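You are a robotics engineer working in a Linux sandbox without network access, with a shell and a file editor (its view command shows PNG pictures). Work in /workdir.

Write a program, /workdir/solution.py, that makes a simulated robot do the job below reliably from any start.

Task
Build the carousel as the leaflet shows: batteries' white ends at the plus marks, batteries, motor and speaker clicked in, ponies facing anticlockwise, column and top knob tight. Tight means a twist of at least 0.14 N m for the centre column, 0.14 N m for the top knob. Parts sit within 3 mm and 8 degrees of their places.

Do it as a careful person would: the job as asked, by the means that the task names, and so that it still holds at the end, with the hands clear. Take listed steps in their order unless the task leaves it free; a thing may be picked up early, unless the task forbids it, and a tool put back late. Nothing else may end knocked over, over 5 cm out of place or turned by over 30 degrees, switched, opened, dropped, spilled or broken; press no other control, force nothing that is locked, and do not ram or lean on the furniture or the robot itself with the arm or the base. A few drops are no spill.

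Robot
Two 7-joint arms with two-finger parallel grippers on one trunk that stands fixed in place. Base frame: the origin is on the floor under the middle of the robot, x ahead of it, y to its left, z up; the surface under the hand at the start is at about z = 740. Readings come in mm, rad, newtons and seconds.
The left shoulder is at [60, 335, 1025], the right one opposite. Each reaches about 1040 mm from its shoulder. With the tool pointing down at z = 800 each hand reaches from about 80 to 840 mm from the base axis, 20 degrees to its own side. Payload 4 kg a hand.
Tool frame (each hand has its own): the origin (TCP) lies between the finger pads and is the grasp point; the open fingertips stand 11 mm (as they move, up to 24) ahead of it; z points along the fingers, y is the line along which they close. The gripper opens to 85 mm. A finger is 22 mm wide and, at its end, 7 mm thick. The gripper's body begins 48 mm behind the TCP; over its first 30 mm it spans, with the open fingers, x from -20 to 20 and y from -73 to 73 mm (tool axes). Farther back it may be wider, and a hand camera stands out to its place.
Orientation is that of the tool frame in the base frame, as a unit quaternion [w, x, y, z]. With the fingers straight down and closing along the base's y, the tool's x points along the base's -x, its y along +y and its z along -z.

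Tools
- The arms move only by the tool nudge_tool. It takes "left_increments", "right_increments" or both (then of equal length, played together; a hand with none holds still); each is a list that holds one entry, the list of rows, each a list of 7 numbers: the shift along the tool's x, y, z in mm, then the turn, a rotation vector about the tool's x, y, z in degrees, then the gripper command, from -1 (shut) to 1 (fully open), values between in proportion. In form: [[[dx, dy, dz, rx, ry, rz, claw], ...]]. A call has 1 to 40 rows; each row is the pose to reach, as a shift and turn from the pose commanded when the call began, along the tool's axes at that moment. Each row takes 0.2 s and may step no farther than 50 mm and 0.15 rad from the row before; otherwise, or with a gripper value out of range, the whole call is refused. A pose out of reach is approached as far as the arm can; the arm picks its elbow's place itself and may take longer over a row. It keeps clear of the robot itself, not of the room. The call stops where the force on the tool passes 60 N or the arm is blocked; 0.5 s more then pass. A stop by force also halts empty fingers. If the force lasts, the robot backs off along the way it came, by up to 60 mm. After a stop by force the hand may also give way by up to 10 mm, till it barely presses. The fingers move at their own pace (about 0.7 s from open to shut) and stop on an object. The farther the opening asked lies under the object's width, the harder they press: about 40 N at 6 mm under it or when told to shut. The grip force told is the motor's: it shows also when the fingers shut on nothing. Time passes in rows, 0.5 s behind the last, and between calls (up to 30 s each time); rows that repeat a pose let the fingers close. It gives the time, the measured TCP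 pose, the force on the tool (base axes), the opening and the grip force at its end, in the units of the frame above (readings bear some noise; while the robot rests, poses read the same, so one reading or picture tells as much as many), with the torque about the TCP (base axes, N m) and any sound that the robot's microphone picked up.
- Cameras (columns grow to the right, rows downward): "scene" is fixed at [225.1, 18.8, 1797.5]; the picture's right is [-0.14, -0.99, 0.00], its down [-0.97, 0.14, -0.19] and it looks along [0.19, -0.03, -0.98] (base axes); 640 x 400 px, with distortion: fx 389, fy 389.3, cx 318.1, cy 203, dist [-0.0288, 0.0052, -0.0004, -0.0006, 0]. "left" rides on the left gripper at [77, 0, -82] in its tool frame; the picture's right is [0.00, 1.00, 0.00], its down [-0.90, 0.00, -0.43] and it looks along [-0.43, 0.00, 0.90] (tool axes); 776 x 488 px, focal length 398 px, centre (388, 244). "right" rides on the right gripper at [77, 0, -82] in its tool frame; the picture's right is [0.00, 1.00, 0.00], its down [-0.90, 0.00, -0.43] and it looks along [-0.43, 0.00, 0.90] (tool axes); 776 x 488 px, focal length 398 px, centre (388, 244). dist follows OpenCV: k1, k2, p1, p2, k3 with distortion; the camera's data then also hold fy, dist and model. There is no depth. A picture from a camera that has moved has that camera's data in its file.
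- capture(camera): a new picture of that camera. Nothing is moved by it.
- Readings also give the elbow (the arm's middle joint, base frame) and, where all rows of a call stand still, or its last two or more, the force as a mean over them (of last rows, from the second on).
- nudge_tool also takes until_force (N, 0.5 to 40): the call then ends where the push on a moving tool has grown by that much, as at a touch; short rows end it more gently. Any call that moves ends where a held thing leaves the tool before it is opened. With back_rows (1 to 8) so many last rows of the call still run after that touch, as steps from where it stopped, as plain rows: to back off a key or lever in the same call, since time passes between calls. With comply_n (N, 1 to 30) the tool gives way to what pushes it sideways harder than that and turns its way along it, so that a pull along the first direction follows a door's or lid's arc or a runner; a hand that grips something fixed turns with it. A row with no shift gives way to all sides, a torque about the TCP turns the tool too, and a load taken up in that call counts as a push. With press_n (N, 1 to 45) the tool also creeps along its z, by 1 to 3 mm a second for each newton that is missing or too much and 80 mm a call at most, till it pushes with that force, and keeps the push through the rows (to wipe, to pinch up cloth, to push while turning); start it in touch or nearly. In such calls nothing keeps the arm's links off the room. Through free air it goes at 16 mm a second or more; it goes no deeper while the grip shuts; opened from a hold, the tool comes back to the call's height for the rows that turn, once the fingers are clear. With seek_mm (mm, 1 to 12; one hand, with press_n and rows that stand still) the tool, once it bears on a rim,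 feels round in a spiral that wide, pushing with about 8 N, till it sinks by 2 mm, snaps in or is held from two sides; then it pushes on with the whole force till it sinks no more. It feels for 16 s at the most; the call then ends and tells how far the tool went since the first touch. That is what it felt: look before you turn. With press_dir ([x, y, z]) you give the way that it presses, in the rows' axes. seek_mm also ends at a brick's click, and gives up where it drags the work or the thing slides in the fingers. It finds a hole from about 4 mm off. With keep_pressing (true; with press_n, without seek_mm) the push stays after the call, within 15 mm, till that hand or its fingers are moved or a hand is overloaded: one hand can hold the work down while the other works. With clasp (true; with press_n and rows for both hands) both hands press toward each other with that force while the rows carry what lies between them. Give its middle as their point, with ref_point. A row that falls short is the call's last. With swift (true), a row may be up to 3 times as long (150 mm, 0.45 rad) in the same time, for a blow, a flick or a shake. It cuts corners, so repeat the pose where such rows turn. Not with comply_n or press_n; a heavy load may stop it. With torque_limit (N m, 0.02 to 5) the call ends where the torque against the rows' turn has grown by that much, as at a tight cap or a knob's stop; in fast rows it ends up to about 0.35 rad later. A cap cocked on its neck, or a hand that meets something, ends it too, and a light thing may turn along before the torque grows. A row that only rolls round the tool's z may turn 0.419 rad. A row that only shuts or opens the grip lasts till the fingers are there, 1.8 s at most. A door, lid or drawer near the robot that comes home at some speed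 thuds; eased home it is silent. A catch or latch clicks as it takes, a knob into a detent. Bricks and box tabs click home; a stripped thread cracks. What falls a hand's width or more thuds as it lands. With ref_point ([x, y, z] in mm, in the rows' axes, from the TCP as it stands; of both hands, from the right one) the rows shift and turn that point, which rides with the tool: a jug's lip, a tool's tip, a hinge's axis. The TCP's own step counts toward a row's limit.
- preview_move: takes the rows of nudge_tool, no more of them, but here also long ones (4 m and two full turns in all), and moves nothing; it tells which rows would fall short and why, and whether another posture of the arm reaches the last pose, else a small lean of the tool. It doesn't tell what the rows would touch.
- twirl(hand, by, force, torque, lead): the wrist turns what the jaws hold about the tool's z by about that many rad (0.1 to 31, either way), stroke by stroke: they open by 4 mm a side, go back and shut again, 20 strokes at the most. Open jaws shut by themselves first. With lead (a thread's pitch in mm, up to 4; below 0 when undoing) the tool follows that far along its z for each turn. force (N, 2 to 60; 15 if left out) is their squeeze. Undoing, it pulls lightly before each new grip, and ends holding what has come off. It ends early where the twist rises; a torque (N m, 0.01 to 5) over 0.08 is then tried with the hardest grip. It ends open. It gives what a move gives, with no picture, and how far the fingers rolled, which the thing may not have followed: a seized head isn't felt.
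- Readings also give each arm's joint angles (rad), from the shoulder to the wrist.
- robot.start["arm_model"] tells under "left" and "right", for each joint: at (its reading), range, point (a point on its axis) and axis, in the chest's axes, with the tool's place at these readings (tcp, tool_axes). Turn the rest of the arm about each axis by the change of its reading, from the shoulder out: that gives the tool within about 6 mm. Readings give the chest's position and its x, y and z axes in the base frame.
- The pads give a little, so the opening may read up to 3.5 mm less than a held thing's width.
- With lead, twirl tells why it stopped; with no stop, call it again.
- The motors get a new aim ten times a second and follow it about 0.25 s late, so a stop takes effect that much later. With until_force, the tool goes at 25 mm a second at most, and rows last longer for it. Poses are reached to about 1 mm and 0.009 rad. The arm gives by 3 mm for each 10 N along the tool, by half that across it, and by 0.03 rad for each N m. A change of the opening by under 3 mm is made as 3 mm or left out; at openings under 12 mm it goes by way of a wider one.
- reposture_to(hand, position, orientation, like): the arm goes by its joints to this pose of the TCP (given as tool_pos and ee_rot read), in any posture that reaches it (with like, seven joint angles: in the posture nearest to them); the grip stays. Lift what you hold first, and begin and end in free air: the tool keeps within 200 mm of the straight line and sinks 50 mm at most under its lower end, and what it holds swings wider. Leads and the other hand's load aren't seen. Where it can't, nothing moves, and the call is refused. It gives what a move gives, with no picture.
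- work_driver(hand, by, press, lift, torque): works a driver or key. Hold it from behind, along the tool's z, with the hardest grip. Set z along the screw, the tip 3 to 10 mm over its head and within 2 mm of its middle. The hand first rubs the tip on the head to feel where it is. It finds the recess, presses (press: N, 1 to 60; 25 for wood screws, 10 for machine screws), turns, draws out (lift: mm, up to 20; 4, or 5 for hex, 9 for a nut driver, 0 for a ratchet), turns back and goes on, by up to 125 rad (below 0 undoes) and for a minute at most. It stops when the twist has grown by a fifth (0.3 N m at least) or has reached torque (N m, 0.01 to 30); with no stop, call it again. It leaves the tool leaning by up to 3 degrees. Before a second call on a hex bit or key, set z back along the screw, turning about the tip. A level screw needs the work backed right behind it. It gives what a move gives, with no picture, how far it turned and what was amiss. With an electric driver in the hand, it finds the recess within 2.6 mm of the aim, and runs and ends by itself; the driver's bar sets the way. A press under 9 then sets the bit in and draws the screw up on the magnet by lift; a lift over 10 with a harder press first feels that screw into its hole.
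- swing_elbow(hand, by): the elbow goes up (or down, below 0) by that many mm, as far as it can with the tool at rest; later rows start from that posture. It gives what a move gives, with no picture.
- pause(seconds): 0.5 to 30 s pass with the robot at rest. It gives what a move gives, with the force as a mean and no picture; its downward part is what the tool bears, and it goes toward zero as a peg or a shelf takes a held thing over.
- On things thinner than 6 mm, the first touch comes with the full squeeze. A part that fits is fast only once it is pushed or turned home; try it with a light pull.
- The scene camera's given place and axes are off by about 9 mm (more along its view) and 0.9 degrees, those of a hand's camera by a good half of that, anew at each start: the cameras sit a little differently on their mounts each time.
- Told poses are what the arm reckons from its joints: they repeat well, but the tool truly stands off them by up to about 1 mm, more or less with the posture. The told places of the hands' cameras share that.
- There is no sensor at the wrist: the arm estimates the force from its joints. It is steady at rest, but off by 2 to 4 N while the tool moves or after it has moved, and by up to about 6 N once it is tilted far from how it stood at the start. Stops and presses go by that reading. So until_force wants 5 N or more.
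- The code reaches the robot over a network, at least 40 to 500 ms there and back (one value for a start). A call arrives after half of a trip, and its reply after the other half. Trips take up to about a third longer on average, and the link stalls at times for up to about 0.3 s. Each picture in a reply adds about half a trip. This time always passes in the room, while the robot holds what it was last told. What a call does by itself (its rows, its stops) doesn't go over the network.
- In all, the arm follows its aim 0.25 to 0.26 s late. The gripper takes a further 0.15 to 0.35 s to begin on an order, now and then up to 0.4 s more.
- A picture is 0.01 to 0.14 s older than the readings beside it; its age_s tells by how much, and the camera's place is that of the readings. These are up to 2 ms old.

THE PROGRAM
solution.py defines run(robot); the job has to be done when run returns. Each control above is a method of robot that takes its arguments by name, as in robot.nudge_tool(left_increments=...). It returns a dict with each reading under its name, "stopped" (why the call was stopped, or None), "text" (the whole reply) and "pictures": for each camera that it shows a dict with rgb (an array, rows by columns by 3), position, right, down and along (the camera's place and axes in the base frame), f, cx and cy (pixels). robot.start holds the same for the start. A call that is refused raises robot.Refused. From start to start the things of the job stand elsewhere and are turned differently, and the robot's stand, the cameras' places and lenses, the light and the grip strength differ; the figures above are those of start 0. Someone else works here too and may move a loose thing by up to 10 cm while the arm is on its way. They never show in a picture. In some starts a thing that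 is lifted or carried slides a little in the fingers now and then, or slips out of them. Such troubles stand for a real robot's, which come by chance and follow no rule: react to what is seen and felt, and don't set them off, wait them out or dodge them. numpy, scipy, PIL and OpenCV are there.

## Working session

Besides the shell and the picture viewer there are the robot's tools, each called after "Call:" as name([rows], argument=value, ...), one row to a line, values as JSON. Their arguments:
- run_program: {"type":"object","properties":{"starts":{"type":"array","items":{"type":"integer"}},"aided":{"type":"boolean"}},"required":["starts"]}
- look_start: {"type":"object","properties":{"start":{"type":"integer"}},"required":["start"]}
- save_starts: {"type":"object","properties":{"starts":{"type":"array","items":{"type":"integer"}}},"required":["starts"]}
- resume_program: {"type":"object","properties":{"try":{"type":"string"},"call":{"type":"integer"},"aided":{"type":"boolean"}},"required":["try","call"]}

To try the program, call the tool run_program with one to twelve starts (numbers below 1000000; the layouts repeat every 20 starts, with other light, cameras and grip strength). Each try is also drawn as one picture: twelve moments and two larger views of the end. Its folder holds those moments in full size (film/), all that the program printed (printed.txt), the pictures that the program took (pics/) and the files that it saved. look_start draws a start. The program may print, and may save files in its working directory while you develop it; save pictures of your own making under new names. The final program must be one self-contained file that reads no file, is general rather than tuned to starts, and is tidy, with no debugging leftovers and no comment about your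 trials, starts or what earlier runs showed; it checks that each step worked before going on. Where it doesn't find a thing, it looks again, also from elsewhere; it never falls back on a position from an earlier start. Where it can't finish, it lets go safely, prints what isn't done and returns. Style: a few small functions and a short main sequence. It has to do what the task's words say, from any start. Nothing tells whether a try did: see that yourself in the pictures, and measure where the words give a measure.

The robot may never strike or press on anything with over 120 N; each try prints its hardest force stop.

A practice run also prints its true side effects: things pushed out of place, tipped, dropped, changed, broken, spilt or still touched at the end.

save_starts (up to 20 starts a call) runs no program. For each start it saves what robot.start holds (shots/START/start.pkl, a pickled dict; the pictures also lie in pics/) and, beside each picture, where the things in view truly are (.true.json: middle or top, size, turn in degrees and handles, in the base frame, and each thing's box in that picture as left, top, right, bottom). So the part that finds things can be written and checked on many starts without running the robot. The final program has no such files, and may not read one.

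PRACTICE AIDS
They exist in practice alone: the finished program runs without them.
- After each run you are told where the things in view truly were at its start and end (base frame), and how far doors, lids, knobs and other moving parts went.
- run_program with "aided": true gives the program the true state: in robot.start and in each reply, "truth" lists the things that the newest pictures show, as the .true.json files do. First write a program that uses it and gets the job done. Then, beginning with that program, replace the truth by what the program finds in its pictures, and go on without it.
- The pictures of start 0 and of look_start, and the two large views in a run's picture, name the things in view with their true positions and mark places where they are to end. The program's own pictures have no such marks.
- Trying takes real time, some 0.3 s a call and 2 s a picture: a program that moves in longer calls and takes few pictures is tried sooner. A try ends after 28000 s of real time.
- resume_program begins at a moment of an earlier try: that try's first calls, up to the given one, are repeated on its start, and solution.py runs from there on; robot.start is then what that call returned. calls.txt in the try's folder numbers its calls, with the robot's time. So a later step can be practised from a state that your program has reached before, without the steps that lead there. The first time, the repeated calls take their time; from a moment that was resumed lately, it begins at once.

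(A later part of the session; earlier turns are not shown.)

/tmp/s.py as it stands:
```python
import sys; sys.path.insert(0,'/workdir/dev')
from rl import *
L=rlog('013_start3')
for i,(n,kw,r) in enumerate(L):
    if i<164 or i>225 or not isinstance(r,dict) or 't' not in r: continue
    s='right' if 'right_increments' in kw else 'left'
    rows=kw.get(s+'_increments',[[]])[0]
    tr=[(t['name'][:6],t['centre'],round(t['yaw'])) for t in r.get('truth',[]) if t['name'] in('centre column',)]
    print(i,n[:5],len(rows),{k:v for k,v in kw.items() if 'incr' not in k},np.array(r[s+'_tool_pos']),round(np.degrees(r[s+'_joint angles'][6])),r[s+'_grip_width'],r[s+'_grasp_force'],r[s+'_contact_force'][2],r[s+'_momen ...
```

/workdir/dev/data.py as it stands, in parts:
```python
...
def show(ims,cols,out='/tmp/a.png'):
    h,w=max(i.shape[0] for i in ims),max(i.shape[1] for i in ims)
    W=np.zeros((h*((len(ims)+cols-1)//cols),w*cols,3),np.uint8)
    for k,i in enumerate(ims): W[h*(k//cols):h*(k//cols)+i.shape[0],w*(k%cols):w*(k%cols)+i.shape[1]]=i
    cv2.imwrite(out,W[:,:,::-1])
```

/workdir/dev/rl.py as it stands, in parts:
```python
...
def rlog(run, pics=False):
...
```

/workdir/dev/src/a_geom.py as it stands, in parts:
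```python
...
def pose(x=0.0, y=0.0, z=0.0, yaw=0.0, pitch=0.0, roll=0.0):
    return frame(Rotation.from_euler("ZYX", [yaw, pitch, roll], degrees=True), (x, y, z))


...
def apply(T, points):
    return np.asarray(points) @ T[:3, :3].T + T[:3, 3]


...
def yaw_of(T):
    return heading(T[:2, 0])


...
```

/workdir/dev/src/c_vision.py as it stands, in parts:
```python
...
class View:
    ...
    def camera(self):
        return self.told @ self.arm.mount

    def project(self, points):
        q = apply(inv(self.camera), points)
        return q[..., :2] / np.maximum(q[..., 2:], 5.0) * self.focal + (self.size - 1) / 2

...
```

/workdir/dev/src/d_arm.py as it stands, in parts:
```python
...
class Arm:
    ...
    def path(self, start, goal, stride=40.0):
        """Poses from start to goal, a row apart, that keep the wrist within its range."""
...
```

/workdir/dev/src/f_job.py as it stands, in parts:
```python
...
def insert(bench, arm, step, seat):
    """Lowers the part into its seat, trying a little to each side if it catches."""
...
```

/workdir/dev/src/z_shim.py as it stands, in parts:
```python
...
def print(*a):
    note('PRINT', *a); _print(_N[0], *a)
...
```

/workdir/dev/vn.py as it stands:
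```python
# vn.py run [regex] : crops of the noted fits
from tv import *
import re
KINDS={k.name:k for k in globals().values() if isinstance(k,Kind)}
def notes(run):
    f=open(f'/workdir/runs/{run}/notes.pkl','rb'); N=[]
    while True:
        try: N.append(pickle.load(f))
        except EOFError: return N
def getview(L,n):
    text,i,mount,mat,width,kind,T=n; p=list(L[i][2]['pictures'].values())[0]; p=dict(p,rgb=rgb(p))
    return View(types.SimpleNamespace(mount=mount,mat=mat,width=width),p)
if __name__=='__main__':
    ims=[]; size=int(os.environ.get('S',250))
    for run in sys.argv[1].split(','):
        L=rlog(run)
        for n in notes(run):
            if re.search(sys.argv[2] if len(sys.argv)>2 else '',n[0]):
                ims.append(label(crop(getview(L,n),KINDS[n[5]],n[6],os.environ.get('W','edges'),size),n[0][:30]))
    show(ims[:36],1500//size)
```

Call:
run_program(starts=[1,3], aided=true)

```text
start 1: the program ran to its end; ended at 588 s after 303 calls; force stops 0; side effects: ca pony4 is still touched; picture: runs/015_start1/film.png
truly, at the start (base frame, mm): carousel base middle [625.0, 18.0, 768.0], turned -85.0 degrees; crown gear middle [476.0, 26.0, 748.0], turned -24.0 degrees; turntable middle [667.0, 214.0, 748.0], turned 76.0 degrees; pony middle [403.0, 296.0, 787.0], turned -54.0 degrees; pony middle [441.0, 243.0, 787.0], turned -54.0 degrees; pony middle [480.0, 189.0, 787.0], turned -54.0 degrees; pony middle [443.0, 325.0, 787.0], turned -54.0 degrees; pony middle [482.0, 272.0, 787.0], turned -54.0 degrees; pony middle [521.0, 218.0, 787.0], turned -54.0 degrees; striped canopy middle [650.0, -198.0, 760.0], turned -99.0 degrees; collar middle [490.0, -68.0, 744.0], turned 60.0 degrees; battery middle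 [480.0, -345.0, 747.0], turned 27.0 degrees; battery middle [504.0, -263.0, 747.0], turned -17.0 degrees; carousel motor middle [482.0, 94.0, 747.0], turned -47.0 degrees; speaker middle [429.0, 93.0, 746.0], turned 80.0 degrees; centre column middle [668.0, -349.0, 801.0], turned -56.0 degrees
truly, at the end (base frame, mm): carousel base middle [628.0, 21.0, 768.0], turned -85.0 degrees; turntable middle [628.0, 21.0, 778.0], turned 35.0 degrees; pony middle [403.0, 296.0, 787.0], turned -54.0 degrees; pony middle [441.0, 242.0, 787.0], turned -54.0 degrees; pony middle [677.0, -1.0, 816.0], turned 64.0 degrees; pony middle [672.0, 52.0, 816.0], turned 123.0 degrees; pony middle [623.0, 79.0, 826.0], turned -166.0 degrees; pony middle [521.0, 218.0, 787.0], turned -54.0 degrees; striped canopy middle [650.0, -198.0, 760.0], turned -99.0 degrees; collar middle [490.0, -68.0, 744.0], turned 60.0 degrees; centre column middle [628.0, 21.0, 847.0], turned -37.0 degrees; top knob middle [427.0, -268.0, 755.0], turned 85.0 degrees; pony stand middle [462.0, 257.0, 747.0], turned -54.0 degrees; leaflet middle [915.0, -37.0, 873.0], turned -88.0 degrees; cell rest middle [457.0, -145.0, 745.0], turned -90.0 degrees; bridge plate middle [547.0, -645.0, 746.0], turned -93.0 degrees
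303 Trouble: the pony did not go in.

start 3: the program ran to its end; ended at 603 s after 317 calls; force stops 0; side effects: none; picture: runs/015_start3/film.png
truly, at the start (base frame, mm): carousel base middle [488.0, 45.0, 768.0], turned -86.0 degrees; crown gear middle [657.0, -129.0, 748.0], turned 3.0 degrees; turntable middle [533.0, 260.0, 748.0], turned -135.0 degrees; pony middle [312.0, 308.0, 787.0], turned -90.0 degrees; pony middle [312.0, 242.0, 787.0], turned -90.0 degrees; pony middle [312.0, 176.0, 787.0], turned -90.0 degrees; pony middle [362.0, 308.0, 787.0], turned -90.0 degrees; pony middle [362.0, 242.0, 787.0], turned -90.0 degrees; pony middle [362.0, 176.0, 787.0], turned -90.0 degrees; striped canopy middle [505.0, -136.0, 760.0], turned -178.0 degrees; collar middle [622.0, -265.0, 744.0], turned -153.0 degrees; battery middle [297.0, -232.0, 747.0], turned -57.0 degrees; battery middle [651.0, 53.0, 747.0], turned -112.0 degrees; carousel motor middle [334.0, -31.0, 747.0], turned 97.0 degrees; speaker middle [323.0, 34.0, 746.0], turned -152.0 degrees; centre column middle [494.0, -248.0, 801.0], turned -55.0 degrees
truly, at the end (base frame, mm): carousel base middle [486.0, 46.0, 768.0], turned -86.0 degrees; turntable middle [486.0, 46.0, 778.0], turned -86.0 degrees; pony middle [482.0, 100.0, 816.0], turned -177.0 degrees; pony middle [436.0, 13.0, 816.0], turned -48.0 degrees; pony middle [535.0, 22.0, 816.0], turned 67.0 degrees; pony middle [490.0, -8.0, 816.0], turned 5.0 degrees; pony middle [438.0, 69.0, 816.0], turned -118.0 degrees; pony middle [361.0, 176.0, 787.0], turned -90.0 degrees; striped canopy middle [505.0, -136.0, 760.0], turned -178.0 degrees; collar middle [622.0, -265.0, 744.0], turned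 -153.0 degrees; centre column middle [486.0, 46.0, 847.0], turned -43.0 degrees; top knob middle [538.0, -283.0, 755.0], turned 172.0 degrees; cell rest middle [357.0, -95.0, 745.0], turned -90.0 degrees; pony stand middle [337.0, 242.0, 747.0], turned -90.0 degrees; bridge plate middle [447.0, -595.0, 746.0], turned -93.0 degrees; leaflet middle [809.0, 125.0, 873.0], turned -94.0 degrees
317 Trouble: the turntable is not where it was.
```

```bash
cd /workdir/runs; for r in 015_start1 015_start3; do echo == $r; grep -v '   > stopped' $r/notes.txt | awk '$1>=95' | cut -c1-170; done
```

```text
== 015_start1
  99 sight base 0.66 0.76 [ 0.23 -0.68  0.    0.    0.   -0.3 ]
  99 confirm [ 0.03 -0.09  0.    0.    0.   -0.  ] 0.79
  99 plan motor left 0.49 [487.  98. 770.  -0.   0.  72.] [664.  23. 774.  -0.   0.  33.]
 101 sight motor 0.80 0.87 [ 3.14 -0.41 -0.    0.    0.    0.12]
 104 gripped motor 19.60
 109 hold motor [-0.16  0.69 -0.01  0.05  0.33 -0.85] 0.72
 109 anchor [ 0.33 -0.68  0.    0.    0.    0.12] 0.61
 111 insert motor (0, 0) True [ 0.41 -0.4   1.51] False z 5.53
 115    > heard: snap
 116 pushed True -0.60
 120 sight base 0.58 0.78 [ 0.41  0.54  0.    0.    0.   -0.11]
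 120 confirm [-0.39  0.21  0.    0.    0.   -0.1 ] 0.90
 120 plan crown gear right 0.40 [477.  27. 771.  -0.   0.   4.] [625.  19. 787.  -0.   0. -11.]
 123 sight crown gear 0.84 0.95 [ -1.17   0.2   -0.     0.     0.   -25.88]
 126 gripped crown gear 18.40
 131 hold crown gear [-0.48 -0.3  -0.01 -0.03 -0.13 -0.23] 0.63
 131 anchor [ 0.97  0.91  0.    0.    0.   -1.45] 0.80
 133 insert crown gear (0, 0) True [-0.42 -0.27 24.21] False z 39.72
 136 hold crown gear [ 0.01 -0.04 -0.01 -0.02 -0.08 -0.36] 0.65
 136 anchor [0.14 0.3  0.   0.   0.   0.04] 0.78
 138 insert crown gear [0.9  0.01] True [-0.02  0.37 26.33] False z 41.83
 141 hold crown gear [ 0.04 -0.02 -0.02 -0.   -0.4  -0.23] 0.66
 141 anchor [ 0.09 -0.03  0.    0.    0.   -0.  ] 0.79
 143 insert crown gear [0.44 0.78] True [ 0.41  0.09 27.15] False z 42.65
 146 hold crown gear [-0.01  0.02 -0.01 -0.    0.03 -0.68] 0.63
 146 anchor [ 0.01 -0.02  0.    0.    0.    0.02] 0.80
 148 insert crown gear [-0.46  0.78] True [ 0.47 -0.2  -0.74] False z 14.76
 153 sight base 0.60 0.82 [ 0.63  0.73  0.    0.    0.   -0.17]
 153 confirm [ 0.54  0.33  0.    0.    0.   -8.53] 0.64
 153 plan turntable left 0.23 [666. 213. 771.   0.   0. -17.] [627.  21. 802.   0.   0. -42.]
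 156 sight base 0.59 0.76 [-1.44 -0.61  0.    0.    0.    1.38]
 158 sight turntable 0.76 0.91 [0.48 0.5  0.   0.   0.   0.02]
 161 gripped turntable 25.20
 166 hold turntable [-0.32  0.73  0.56  0.06 -0.04  0.02] 0.77
 168 insert turntable (0, 0) True [-0.32  0.17 -0.56] False z 29.74
 173 sight turntable 0.84 0.85 [ 0.45  0.42 -0.    0.    0.   -0.1 ]
 173 plan centre column right 0.53 [ 665. -350.  826.    0.    0.    1.] [626.  20. 872.  -0.   0.   3.]
 176 sight centre column 0.87 0.85 [2.75 1.74 0.   0.   0.   0.  ]
 179 gripped centre column 21.20
 184 hold centre column [-0.8  -0.15 -0.05 -0.66  0.39  0.  ] 0.69
 184 anchor [ 0.54  1.03  0.    0.    0.   -1.15] 0.87
 186 insert centre column (0, 0) True [ 0.21 -0.08  3.56] False z 49.85
 188 stroke 3.20 [ 875.5  -124.83] 875.64 twist 0.03
 193 stroke 140.01 [875.3  -27.16] 875.18 twist 0.01
 197 stroke 140.01 [ 874.1  -124.54] 874.44 twist 0.02
 201 stroke 139.89 [ 868.7  -124.54] 873.71 twist 0.00
 205 stroke 139.89 [ 868.  -124.8] 872.97 twist 0.01
 210 stroke 140.07 [867.9  -58.05] 872.42 twist 0.02
 215 stroke 139.98 [871.8   86.93] 872.27 twist 0.01
 220 stroke 140.00 [871.1   4.6] 871.90 twist 0.20
 224 sight turntable 0.56 0.68 [ 0.9   1.65  0.    0.    0.   -0.1 ]
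 224 confirm [-0.93  0.03  0.    0.    0.   -0.  ] 0.64
 224 plan pony left 4.66 [ 483.  193.  838.   -3.    3. -113.] [675.  -1. 867.  -1.  -4.  18.]
 227 sight pony 0.79 0.70 [ 0.08 -4.38 -0.    0.    0.    3.32]
 230 gripped pony 4.80
 235 hold pony [ 0.85  0.61  0.01 -0.07 -0.6   0.17] 0.42
 235 anchor [-0.06 -2.1   0.    0.    0.    1.01] 0.75
 237 insert pony (0, 0) True [-0.27  0.17 -0.1 ] False z 34.20
 242 sight turntable 0.60 0.62 [-0.23  1.03  0.    0.    0.    0.36]
 242 confirm [-0.03  0.15  0.    0.    0.   -0.44] 0.49
 242 plan pony left 1.99 [445. 327. 837.  -0.   0.  53.] [ 671.   53.  866.    0.   -0. -105.]
 245 sight pony 0.71 0.71 [ 0.17 -1.92  0.    0.    0.   -0.52]
 248 gripped pony 4.80
 253 hold pony [ 0.1   0.55  0.02 -0.1  -1.33 -1.43] 0.57
 253 anchor [ 0.2  -0.51  0.    0.    0.   -0.18] 0.62
 255 insert pony (0, 0) True [ 0.53  0.43 -0.51] False z 33.79
 260 sight turntable 0.62 0.57 [-0.77  0.65  0.    0.    0.    0.07]
 260 confirm [-0.03  1.43  0.    0.    0.   -1.31] 0.56
 260 plan pony left 0.15 [483. 274. 837.  -0.   0.  57.] [622.  76. 866.   0.   0. -45.]
 263 sight pony 0.74 0.72 [ 0.9  -1.32  0.    0.    0.    3.07]
 266 gripped pony 4.80
 271 hold pony [-0.46  0.65 -0.01 -0.17  1.22  3.29] 0.46
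 271 anchor [1.14 0.16 0.   0.   0.   0.14] 0.51
 273 insert pony (0, 0) True [ 0.4  -0.02  9.32] False z 43.62
 276 hold pony [ 0.14  0.19 -0.01 -0.1   0.8   2.55] 0.44
 276 anchor [ 0.02 -0.07  0.    0.    0.    0.04] 0.47
 278 insert pony [0.9  0.01] True [ 0.16 -0.32  9.33] False z 43.63
 281 hold pony [ 0.25  0.14 -0.    0.    0.28  1.74] 0.35
 281 anchor [-0.05  0.1   0.    0.    0.    0.01] 0.45
 283 insert pony [0.44 0.78] True [-0.11 -0.1   9.22] False z 43.53
 286 hold pony [ 0.1   0.03 -0.   -0.09  0.34  1.2 ] 0.36
 286 anchor [-0.    0.27  0.    0.    0.    0.09] 0.48
 288 insert pony [-0.46  0.78] True [ 0.06 -0.32  8.93] False z 43.22
 291 hold pony [ 0.19  0.04 -0.01 -0.2   0.58  0.95] 0.30
 291 anchor [ 0.41 -0.18  0.    0.    0.   -0.05] 0.49
 293 insert pony [-0.9  -0.01] True [0.66 0.38 9.13] False z 43.43
 296 hold pony [ 0.28  0.03 -0.01 -0.21  0.47  2.14] 0.30
 296 anchor [-0.24 -0.05  0.    0.    0.   -0.  ] 0.48
 298 insert pony [-0.44 -0.78] True [-0.06 -0.6   9.03] False z 43.33
 301 hold pony [ 0.39  0.1  -0.   -0.14  0.49  0.95] 0.26
 301 anchor [ 0.11 -0.16  0.    0.    0.    0.04] 0.49
 303 insert pony [ 0.46 -0.78] True [0.34 0.19 8.93] False z 43.23
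 303 PRINT Trouble: the pony did not go in.
== 015_start3
  99 sight base 0.63 0.80 [ 0.04 -1.21  0.    0.    0.   -0.08]
  99 confirm [-0.12  0.01  0.    0.    0.    0.  ] 0.76
  99 plan motor left 3.49 [ 333.  -33.  770.    0.   -0. -116.] [527.  47. 774.  -0.   0.  36.]
 101 sight motor 0.79 0.84 [-2.39  2.66 -0.    0.    0.   -2.38]
 104 gripped motor 20.00
 109 hold motor [ 0.05 -0.15 -0.02 -0.03  0.33 -1.2 ] 0.80
 109 anchor [-0.33 -0.12  0.    0.    0.   -0.11] 0.62
 111 insert motor (0, 0) True [ 0.2  -0.36  2.52] False z 6.51
 115    > heard: snap
 115 pushed True 0.20
 119 sight base 0.56 0.82 [-0.24 -0.23  0.    0.    0.   -0.1 ]
 119 confirm [-0.43 -0.06  0.    0.    0.    0.05] 0.91
 119 plan crown gear right 0.61 [ 655. -130.  771.   -0.    0.   30.] [486.  44. 787.  -0.   0.  -8.]
 122 sight crown gear 0.84 0.93 [ 1.39 -0.68 -0.    0.    0.   14.4 ]
 125 gripped crown gear 18.90
 130 hold crown gear [ 0.94 -0.37 -0.   -0.05 -0.06  0.43] 0.55
 130 anchor [ 0.12  0.59  0.    0.    0.   -1.52] 0.79
 132 insert crown gear (0, 0) True [-0.09  0.09 -1.  ] False z 14.50
 137 sight base 0.65 0.78 [ 0.01 -0.07  0.    0.    0.   -0.03]
 137 confirm [0.47 0.05 0.   0.   0.   1.72] 0.68
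 137 plan turntable left 0.27 [530. 258. 771.   0.   0. -19.] [486.  45. 801.  -0.   0.  52.]
 140 sight base 0.60 0.81 [-0.13 -0.31  0.    0.    0.    1.56]
 142 sight turntable 0.78 0.94 [ 2.81 -0.26  0.    0.    0.   -0.03]
 145 gripped turntable 25.30
 150 hold turntable [ 0.21 -0.12  0.81 -0.14  0.37 -0.34] 0.81
 152 insert turntable (0, 0) True [-0.06 -0.09 -0.41] False z 29.89
 157 sight turntable 0.85 0.86 [-0.4  -0.19  0.    0.    0.   -0.12]
 157 plan centre column right 0.00 [ 493. -251.  826.   -0.    0.    4.] [487.  44. 872.  -0.   0.   7.]
 160 sight centre column 0.79 0.83 [ 0.37  2.95 -0.    0.    0.    0.  ]
 163 gripped centre column 21.60
 168 hold centre column [ 0.25 -0.42 -0.03 -0.29  0.4   0.  ] 0.74
 168 anchor [ 0.17 -0.06  0.    0.    0.   -1.43] 0.86
 170 insert centre column (0, 0) True [-0.67  0.27  4.13] False z 50.44
 172 stroke 7.26 [ 876.   -124.83] 876.23 twist 0.00
 176 stroke 140.02 [ 875.7  -124.89] 875.50 twist 0.03
 181 stroke 140.00 [875.1   31.16] 875.19 twist 0.01
 186 stroke 140.03 [874.6 -72.4] 874.60 twist 0.00
 190 stroke 139.99 [ 873.8  -124.72] 873.87 twist 0.02
 194 stroke 140.07 [ 873.7  -124.56] 873.13 twist -0.01
 199 stroke 140.10 [871.8  -95.55] 872.47 twist 0.22
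 203 sight turntable 0.61 0.67 [ 1.65 -0.08  0.    0.    0.    0.83]
 203 confirm [ 0.47  0.61  0.    0.    0.   -0.  ] 0.64
 203 plan pony left 0.04 [316. 307. 837.  -0.   0.  22.] [484. 100. 866.   0.   0. -43.]
 207 sight pony 0.75 0.60 [-1.54 -3.24  0.    0.    0.    0.84]
 210 gripped pony 4.80
 215 hold pony [ 0.67  0.11  0.01 -0.11 -0.23 -0.45] 0.56
 215 anchor [ 0.32 -0.04  0.    0.    0.    1.42] 0.68
 217 insert pony (0, 0) True [ 0.55 -0.29 -0.4 ] False z 33.90
 222 sight turntable 0.65 0.68 [-0.44  0.57  0.    0.    0.    0.21]
 222 confirm [ 0.01  1.07  0.    0.    0.   -0.29] 0.55
 222 plan pony left 0.00 [366. 240. 837.   0.   0.   3.] [437.  69. 866.   0.   0.  -5.]
 224 sight pony 0.67 0.71 [-1.24 -3.61  0.    0.    0.    0.02]
 227 gripped pony 4.80
 232 hold pony [ 0.22  0.12  0.01  0.04 -0.43 -1.61] 0.59
 232 anchor [ 0.81 -0.14  0.    0.    0.   -0.07] 0.65
 234 insert pony (0, 0) True [ 0.51 -0.43 -0.3 ] False z 34.00
 239 sight turntable 0.59 0.60 [-0.73  0.51  0.    0.    0.    0.01]
 239 confirm [-0.04  1.36  0.    0.    0.   -0.47] 0.55
 239 plan pony left 0.13 [317. 240. 837.   0.   0.   6.] [441.  15. 866.  -0.   0.  60.]
 241 sight pony 0.79 0.62 [-1.59 -4.48 -0.    0.    0.    0.14]
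 244 gripped pony 4.80
 249 hold pony [ 0.47 -0.13 -0.01  0.07  1.29  1.59] 0.48
 249 anchor [ 0.89  0.03  0.    0.    0.   -0.05] 0.52
 251 insert pony (0, 0) True [ 0.29 -0.5   9.7 ] False z 44.01
 254 hold pony [ 0.12 -0.22 -0.   -0.05  0.57  1.15] 0.50
 254 anchor [-0.1   0.06  0.    0.    0.    0.02] 0.53
 256 insert pony [0.9  0.01] True [0.58 0.21 9.81] False z 44.11
 259 hold pony [ 0.07 -0.09 -0.01  0.09  0.47  1.07] 0.48
 259 anchor [-0.1  -0.12  0.    0.    0.   -0.02] 0.53
 261 insert pony [0.44 0.78] True [-0.28 -0.48  9.92] False z 44.22
 264 hold pony [ 0.16 -0.08 -0.01  0.17  0.8   1.42] 0.49
 264 anchor [0.05 0.12 0.   0.   0.   0.03] 0.50
 266 insert pony [-0.46  0.78] True [ 0.6  -0.01  9.93] False z 44.23
 269 hold pony [ 0.16 -0.1  -0.01  0.09  0.78  1.66] 0.46
 269 anchor [0.16 0.16 0.   0.   0.   0.01] 0.50
 271 insert pony [-0.9  -0.01] True [0.48 0.06 9.95] False z 44.25
 274 hold pony [ 0.11 -0.16 -0.01  0.09  1.38  1.64] 0.43
 274 anchor [0.01 0.06 0.   0.   0.   0.02] 0.47
 276 insert pony [-0.44 -0.78] True [-0.2  -0.91 -0.01] False z 34.29
 281 sight turntable 0.47 0.57 [-0.66 -0.28  0.    0.    0.    0.09]
 281 confirm [-0.94 -2.47  0.    0.    0.    2.78] 0.30
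 281 plan pony left 1.97 [366. 307. 837.   0.   0.  -8.] [490.  -8. 866.  -0.   0. 118.]
 284 sight pony 0.80 0.71 [-0.84 -3.45 -0.    0.    0.   -0.85]
 287 gripped pony 4.80
 292 hold pony [ 0.11 -0.01 -0.    0.01  0.28  1.14] 0.50
 292 anchor [-0.4   0.32  0.    0.    0.   -0.08] 0.55
 294 insert pony (0, 0) True [ 0.73 -0.1  -0.6 ] False z 33.70
 299 sight turntable 0.43 0.54 [ 0.2  -1.03  0.    0.    0.   -0.04]
 299 confirm [0.09 1.51 0.   0.   0.   7.91] 0.33
 299 plan pony left 2.95 [ 313.  172.  837.    0.   -0. -131.] [535.  23. 866.   0.   0.  23.]
 302 sight pony 0.87 0.62 [-4.16 -2.69  0.    0.    0.   -4.01]
 305 gripped pony 4.80
 310 hold pony [-0.73 -0.2   0.    0.   -0.55 -0.58] 0.38
 310 anchor [-1.14  0.83  0.    0.    0.   -0.01] 0.67
 312 insert pony (0, 0) True [0.42 0.34 0.29] False z 34.59
 317 sight turntable 0.34 0.44 [ 0.83 -0.33  0.    0.    0.    0.13]
 317 sight turntable 0.32 0.44 [ 0.87 -0.33  0.    0.    0.    0.12]
 317 sight turntable 0.32 0.44 [ 0.87 -0.33 -0.    0.    0.    0.12]
 317 PRINT Trouble: the turntable is not where it was.
```

View /workdir/runs/015_start3/film.png

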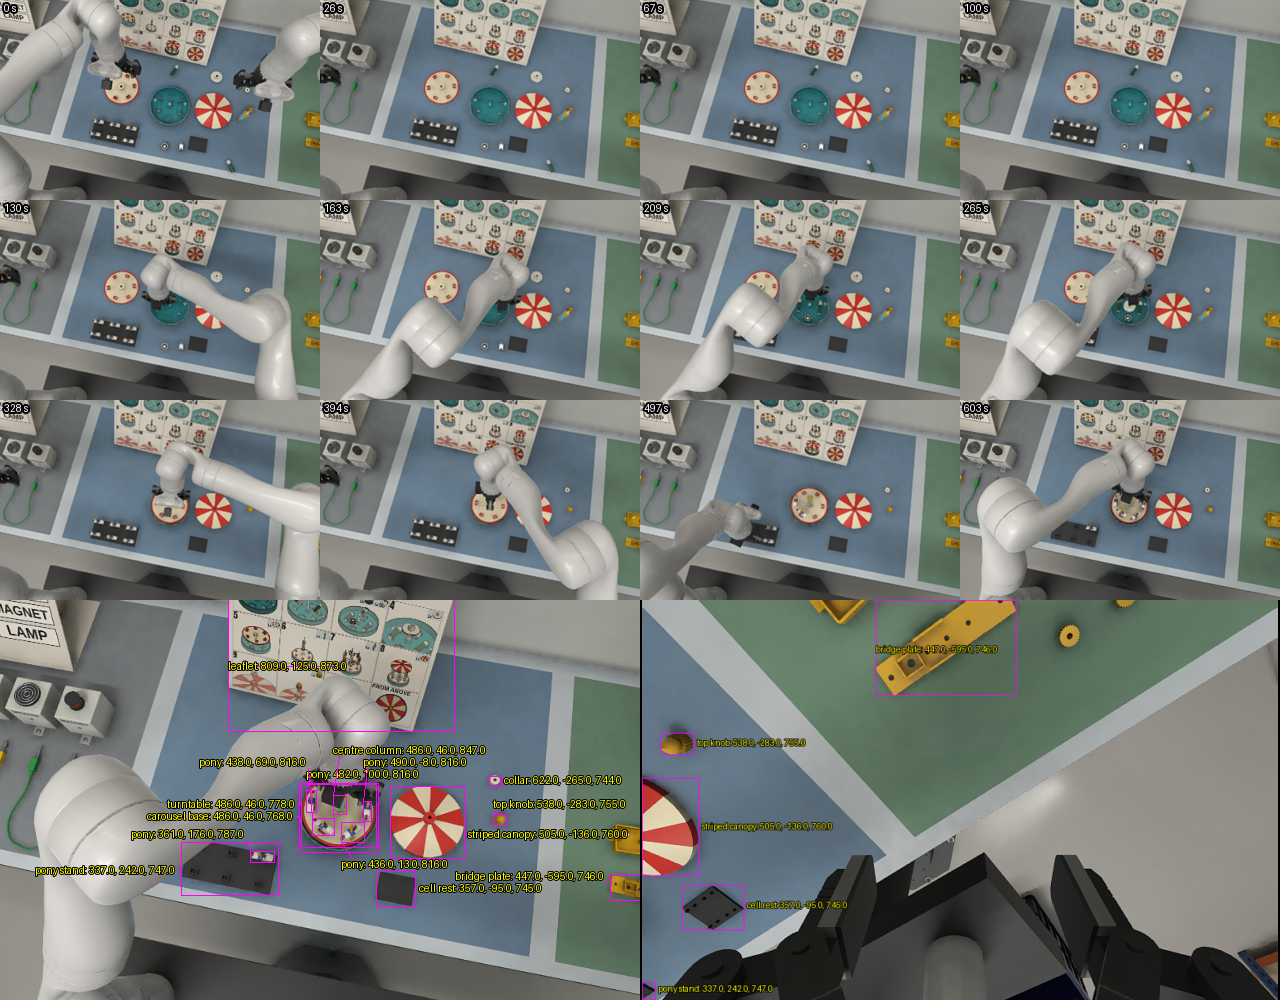

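```bash
cd /workdir/dev; S=370 python3 vn.py 015_start1,015_start3 '(235|253|271|215|232|249|292|310) hold pony|(263|241|302|227) sight pony'; sed -i "s/013_start3/015_start1/; s/i<164 or i>225/i<196 or i>216/" /tmp/s.py; python3 /tmp/s.py
```

```text
196 nudge 39 {'torque_limit': 0.22} [627.8  21.4 874.1] -118 21.2 25.1 6.3 0.14 [('centre', [628.0, 21.0, 850.0], 140)]
197 nudge 1 {} [627.9  21.5 874.1] -119 28.8 0.1 0.2 0.12 [('centre', [628.0, 21.0, 850.0], 140)]
198 nudge 36 {} [626.8  21.1 869.8] 129 29.2 0.1 0.9 0.02 [('centre', [628.0, 21.0, 850.0], 140)]
199 nudge 1 {} [626.8  21.3 869.8] 129 21.2 24.8 0.8 -0.01 [('centre', [628.0, 21.0, 850.0], 140)]
200 nudge 39 {'torque_limit': 0.22} [627.5  20.2 868.7] -118 21.2 24.6 6.2 0.06 [('centre', [628.0, 21.0, 849.0], -125)]
201 nudge 1 {} [627.5  20.1 868.7] -118 28.8 0.1 0.3 0.06 [('centre', [628.0, 21.0, 849.0], -125)]
202 nudge 36 {} [627.1  21.5 868.4] 129 28.8 0.1 -0.5 0.04 [('centre', [628.0, 21.0, 849.0], -125)]
203 nudge 1 {} [627.   21.2 868.9] 129 21.2 25.4 0.1 0.02 [('centre', [628.0, 21.0, 849.0], -125)]
204 nudge 39 {'torque_limit': 0.22} [627.5  20.4 868. ] -118 21.2 25.0 5.8 0.05 [('centre', [628.0, 21.0, 848.0], -30)]
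205 nudge 1 {} [627.6  20.4 868. ] -118 28.8 0.1 0.2 0.04 [('centre', [628.0, 21.0, 848.0], -30)]
206 nudge 36 {} [626.8  21.4 868.5] 129 28.8 0.1 -0.3 0.03 [('centre', [628.0, 21.0, 848.0], -30)]
207 nudge 1 {} [626.7  21.2 868.5] 129 21.2 24.4 -0.1 0.0 [('centre', [628.0, 21.0, 848.0], -30)]
208 nudge 39 {'torque_limit': 0.22} [628.5  21.  868. ] -41 21.2 25.2 1.3 0.08 [('centre', [628.0, 21.0, 848.0], 147)]
209 nudge 7 {} [628.5  20.8 868. ] -55 21.2 24.8 7.0 0.05 [('centre', [628.0, 21.0, 848.0], 132)]
210 nudge 1 {} [628.5  20.8 867.9] -55 28.8 0.1 0.3 0.03 [('centre', [628.0, 21.0, 848.0], 132)]
211 nudge 27 {} [627.2  21.5 871.9] 130 28.8 0.0 0.1 -0.04 [('centre', [628.0, 21.0, 848.0], 132)]
212 nudge 1 {} [627.1  21.2 872. ] 130 21.6 25.2 -0.2 -0.05 [('centre', [628.0, 21.0, 848.0], 132)]
213 nudge 39 {'torque_limit': 0.22} [627.3  21.6 871.8] 94 21.6 25.0 1.3 0.05 [('centre', [628.0, 21.0, 848.0], 94)]
214 nudge 7 {} [627.5  21.7 871.8] 80 21.6 24.8 7.2 0.03 [('centre', [628.0, 21.0, 848.0], 79)]
215 nudge 1 {} [627.4  21.7 871.8] 80 28.8 0.1 0.6 0.02 [('centre', [628.0, 21.0, 848.0], 79)]
216 nudge 9 {} [627.2  20.7 872.3] 130 28.8 0.1 0.2 0.09 [('centre', [628.0, 21.0, 848.0], 79)]
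```

View /tmp/a.png

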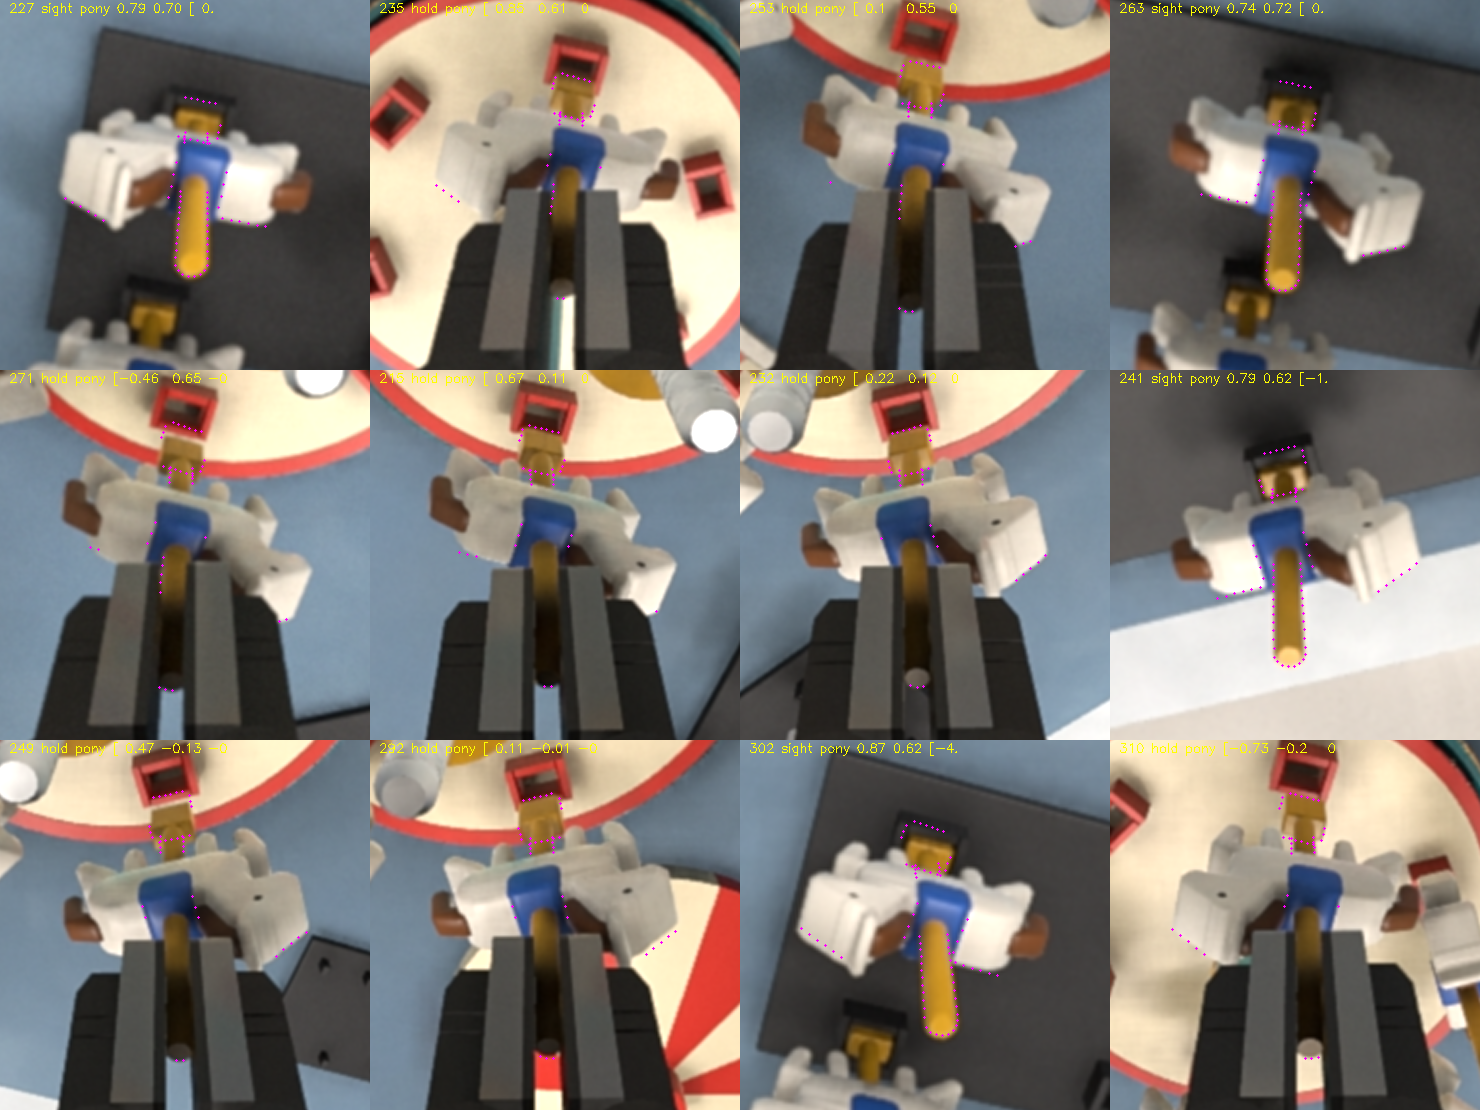

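```bash
cd /workdir/dev; cat > /tmp/p.py <<'E'
import sys; sys.path.insert(0,'/workdir/dev')
from vn import *
ims=[]
for run in ('015_start1','015_start3'):
    L=rlog(run)
    for n in notes(run):
        if n[5] in('pony','crown gear') and ('hold' in n[0] or 'sight' in n[0]):
            T=n[6]; tr=L[n[1]][2].get('truth',[])
            c=[t for t in tr if t['name']==n[5]]
            t=min(c,key=lambda t:norm(np.array(t['centre'])-apply(T,(0,0,42))))
            d=(yaw_of(T)-t['yaw']+180)%360-180
            if n[5]!='pony': d=(d+30)%60-30
            print(run[-1],n[0][:22],np.round(apply(T,(0,0,42 if n[5]=='pony' else 7.5))-t['centre'],1),round(d,1))
print(t)
E
python3 /tmp/p.py
```

```text
1  123 sight crown gear  [ 0.   0.9 -0.5] -2.3
1  131 hold crown gear [ [ 0.2  0.6 -0.4] -1.2
1  136 hold crown gear [ [ 0.5  0.1 -0.4] -1.6
1  141 hold crown gear [ [ 0.5  0.6 -0.1] -0.3
1  146 hold crown gear [ [-0.2  0.3 -0.3] -0.2
1  227 sight pony 0.79 0 [-1.2  0.4 -0. ] 1.0
1  235 hold pony [ 0.85  [-0.7 -0.9  0.3] 1.0
1  245 sight pony 0.71 0 [0.2 0.3 0. ] 0.5
1  253 hold pony [ 0.1   [-1.2 -0.   0.1] 2.4
1  263 sight pony 0.74 0 [0.3 0.1 0. ] 0.7
1  271 hold pony [-0.46  [-0.1 -2.4 -0.3] -2.6
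1  276 hold pony [ 0.14  [ 0.  -2.2 -0.5] -5.1
1  281 hold pony [ 0.25  [ 0.3 -3.  -0.1] -7.0
1  286 hold pony [ 0.1   [ 0.7 -2.9 -0.6] -8.4
1  291 hold pony [ 0.19  [ 0.7 -4.2 -0.4] -9.3
1  296 hold pony [ 0.28  [ 0.5 -4.4 -0.4] -10.4
1  301 hold pony [ 0.39  [ 1.5 -5.5 -0.5] -9.3
3  122 sight crown gear  [-0.4 -0.3 -0.5] 0.3
3  130 hold crown gear [ [-1.2 -0.5 -0.8] -0.6
3  207 sight pony 0.75 0 [0.6 0.1 0. ] 0.9
3  215 hold pony [ 0.67  [-0.4 -0.9  0.2] 1.8
3  224 sight pony 0.67 0 [ 0.1 -0.4  0. ] 1.0
3  232 hold pony [ 0.22  [ 0.5 -0.6  0.3] 2.7
3  241 sight pony 0.79 0 [ 0.2 -0.  -0. ] 1.1
3  249 hold pony [ 0.47  [1.7 0.8 0.7] -0.3
3  254 hold pony [ 0.12  [1.9 1.2 0.2] -1.5
3  259 hold pony [ 0.07  [2.3 1.1 0.9] -3.2
3  264 hold pony [ 0.16  [2.1 2.  0.1] -3.7
3  269 hold pony [ 0.16  [3.2 2.  1.1] -5.3
3  274 hold pony [ 0.11  [3.5 2.5 0.5] -7.7
3  284 sight pony 0.80 0 [ 0.1 -0.3  0. ] 1.1
3  292 hold pony [ 0.11  [-1.  -0.4  0.4] -0.4
3  302 sight pony 0.87 0 [-1.7 -0.4 -0. ] -2.9
3  310 hold pony [-0.73  [-0.2 -0.1  0.9] -2.0
{'name': 'pony', 'centre': [534.0, 23.0, 842.0], 'size': [48.0, 12.0, 84.0], 'yaw': 67.0, 'tilt': 0, 'foot_top_z': [800.0, 884.0]}
```

```bash
cd /workdir/dev; cat data.py | head -40; cat > /tmp/p.py <<'E'
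import sys; sys.path.insert(0,'/workdir/dev')
from vn import *
ims=[]
for run,ids in (('015_start1',(245,235)),('015_start3',(241,232))):
    L=rlog(run)
    for n in notes(run):
        if n[5]=='pony' and n[1] in ids:
            v=getview(L,n); T=n[6]; tr=L[n[1]][2].get('truth',[])
            t=min([t for t in tr if t['name']==n[5]],key=lambda t:norm(np.array(t['centre'])-apply(T,(0,0,42))))
            T=T@pose(yaw=t['yaw']-yaw_of(T)); s=np.sign(apply(inv(T),v.camera[:3,3])[1])
            X,Z=np.meshgrid(np.arange(-30,30,1/12),np.arange(75,10,-1/12))
            P=np.dstack([X,0*X+6*s,Z]); q=v.project(apply(T,P)).astype(np.float32)
            im=np.clip(cv2.remap(v.rgb,q,None,cv2.INTER_CUBIC)*1.1,0,255).astype(np.uint8)
            for x in range(-25,30,5):
                for z in range(15,75,5): cv2.circle(im,((x+30)*12,(75-z)*12),1+(x%10==0 and z%10==0),(255,0,255),-1)
            for x in range(-20,30,10): cv2.putText(im,str(x),((x+30)*12,12),0,0.45,(255,255,0))
            for z in range(20,75,10): cv2.putText(im,str(z),(0,(75-z)*12),0,0.45,(255,255,0))
            ims.append(im); print(apply(inv(T),v.camera[:3,3]))
show(ims,2)
E
python3 /tmp/p.py
```

```text
import pickle, glob, json, numpy as np, cv2
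from lib0 import *
np.set_printoptions(precision=3,suppress=True,linewidth=200)
def load(run):
    log=pickle.load(open(f'/workdir/runs/{run}/log.pkl','rb'))
    files=[f for f in sorted(glob.glob(f'/workdir/runs/{run}/pics/*.png'),key=lambda f:int(f.split('/')[-1].split('_')[0])) if '/000_' not in f]
    assert len(files)==len(log),(len(files),len(log))
    for l,f in zip(log,files):
        l['file']=f; l['pic']['rgb']=cv2.imread(f)[:,:,::-1].copy()
    return log
class V:
    def __init__(s,l,x):
        p=l['pic']; C=np.array([p['right'],p['down'],p['along']]).T
        u,_,v=np.linalg.svd(C); s.C0=u@v; s.p0=np.array(p['position']); s.rgb=p['rgb']; s.hand=l['hand']; s.l=l; s.set(x)
    def set(s,x):
        x=np.array(x,float); s.C=s.C0@Rot.from_rotvec(x[3:6]/1000).as_matrix(); s.p=s.p0+s.C0@x[:3]; s.f=398.5+(x[6] if len(x)>6 else 0); s.k=x[7]/1000 if len(x)>7 else 0
    def proj(s,P):
        q=(P-s.p)@s.C; n=q[...,:2]/q[...,2:]; n=n*(1+s.k*(n**2).sum(-1,keepdims=True)); return n*s.f+[387.5,243.5]
def rect(v,o,ex,ey,xr,yr,res=6,grid=10,gain=1.6):
    xs=np.arange(xr[0],xr[1],1/res); ys=np.arange(yr[1],yr[0],-1/res)
    P=np.array(o,float)+xs[None,:,None]*np.array(ex)+ys[:,None,None]*np.array(ey)
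    uv=v.proj(P).astype(np.float32); im=cv2.remap(v.rgb,uv[...,0],uv[...,1],cv2.INTER_CUBIC)
    im=np.clip(im*float(gain),0,255).astype(np.uint8)
    for x in range(int(np.ceil(xr[0]/grid))*grid,xr[1],grid):
        for y in range(int(np.ceil(yr[0]/grid))*grid,yr[1],grid):
            cv2.circle(im,(int(round((x-xr[0])*res)),int(round((yr[1]-y)*res))),2 if x==0 and y==0 else 1,(255,0,255),-1)
    return im
def show(ims,cols,out='/tmp/a.png'):
    h,w=max(i.shape[0] for i in ims),max(i.shape[1] for i in ims)
    W=np.zeros((h*((len(ims)+cols-1)//cols),w*cols,3),np.uint8)
    for k,i in enumerate(ims): W[h*(k//cols):h*(k//cols)+i.shape[0],w*(k%cols):w*(k%cols)+i.shape[1]]=i
    cv2.imwrite(out,W[:,:,::-1])
[ 14.55 -62.95 177.38]
[-16.8   73.67 218.4 ]
[ 15.26  76.88 173.64]
[ 17.39  82.2  219.64]
```

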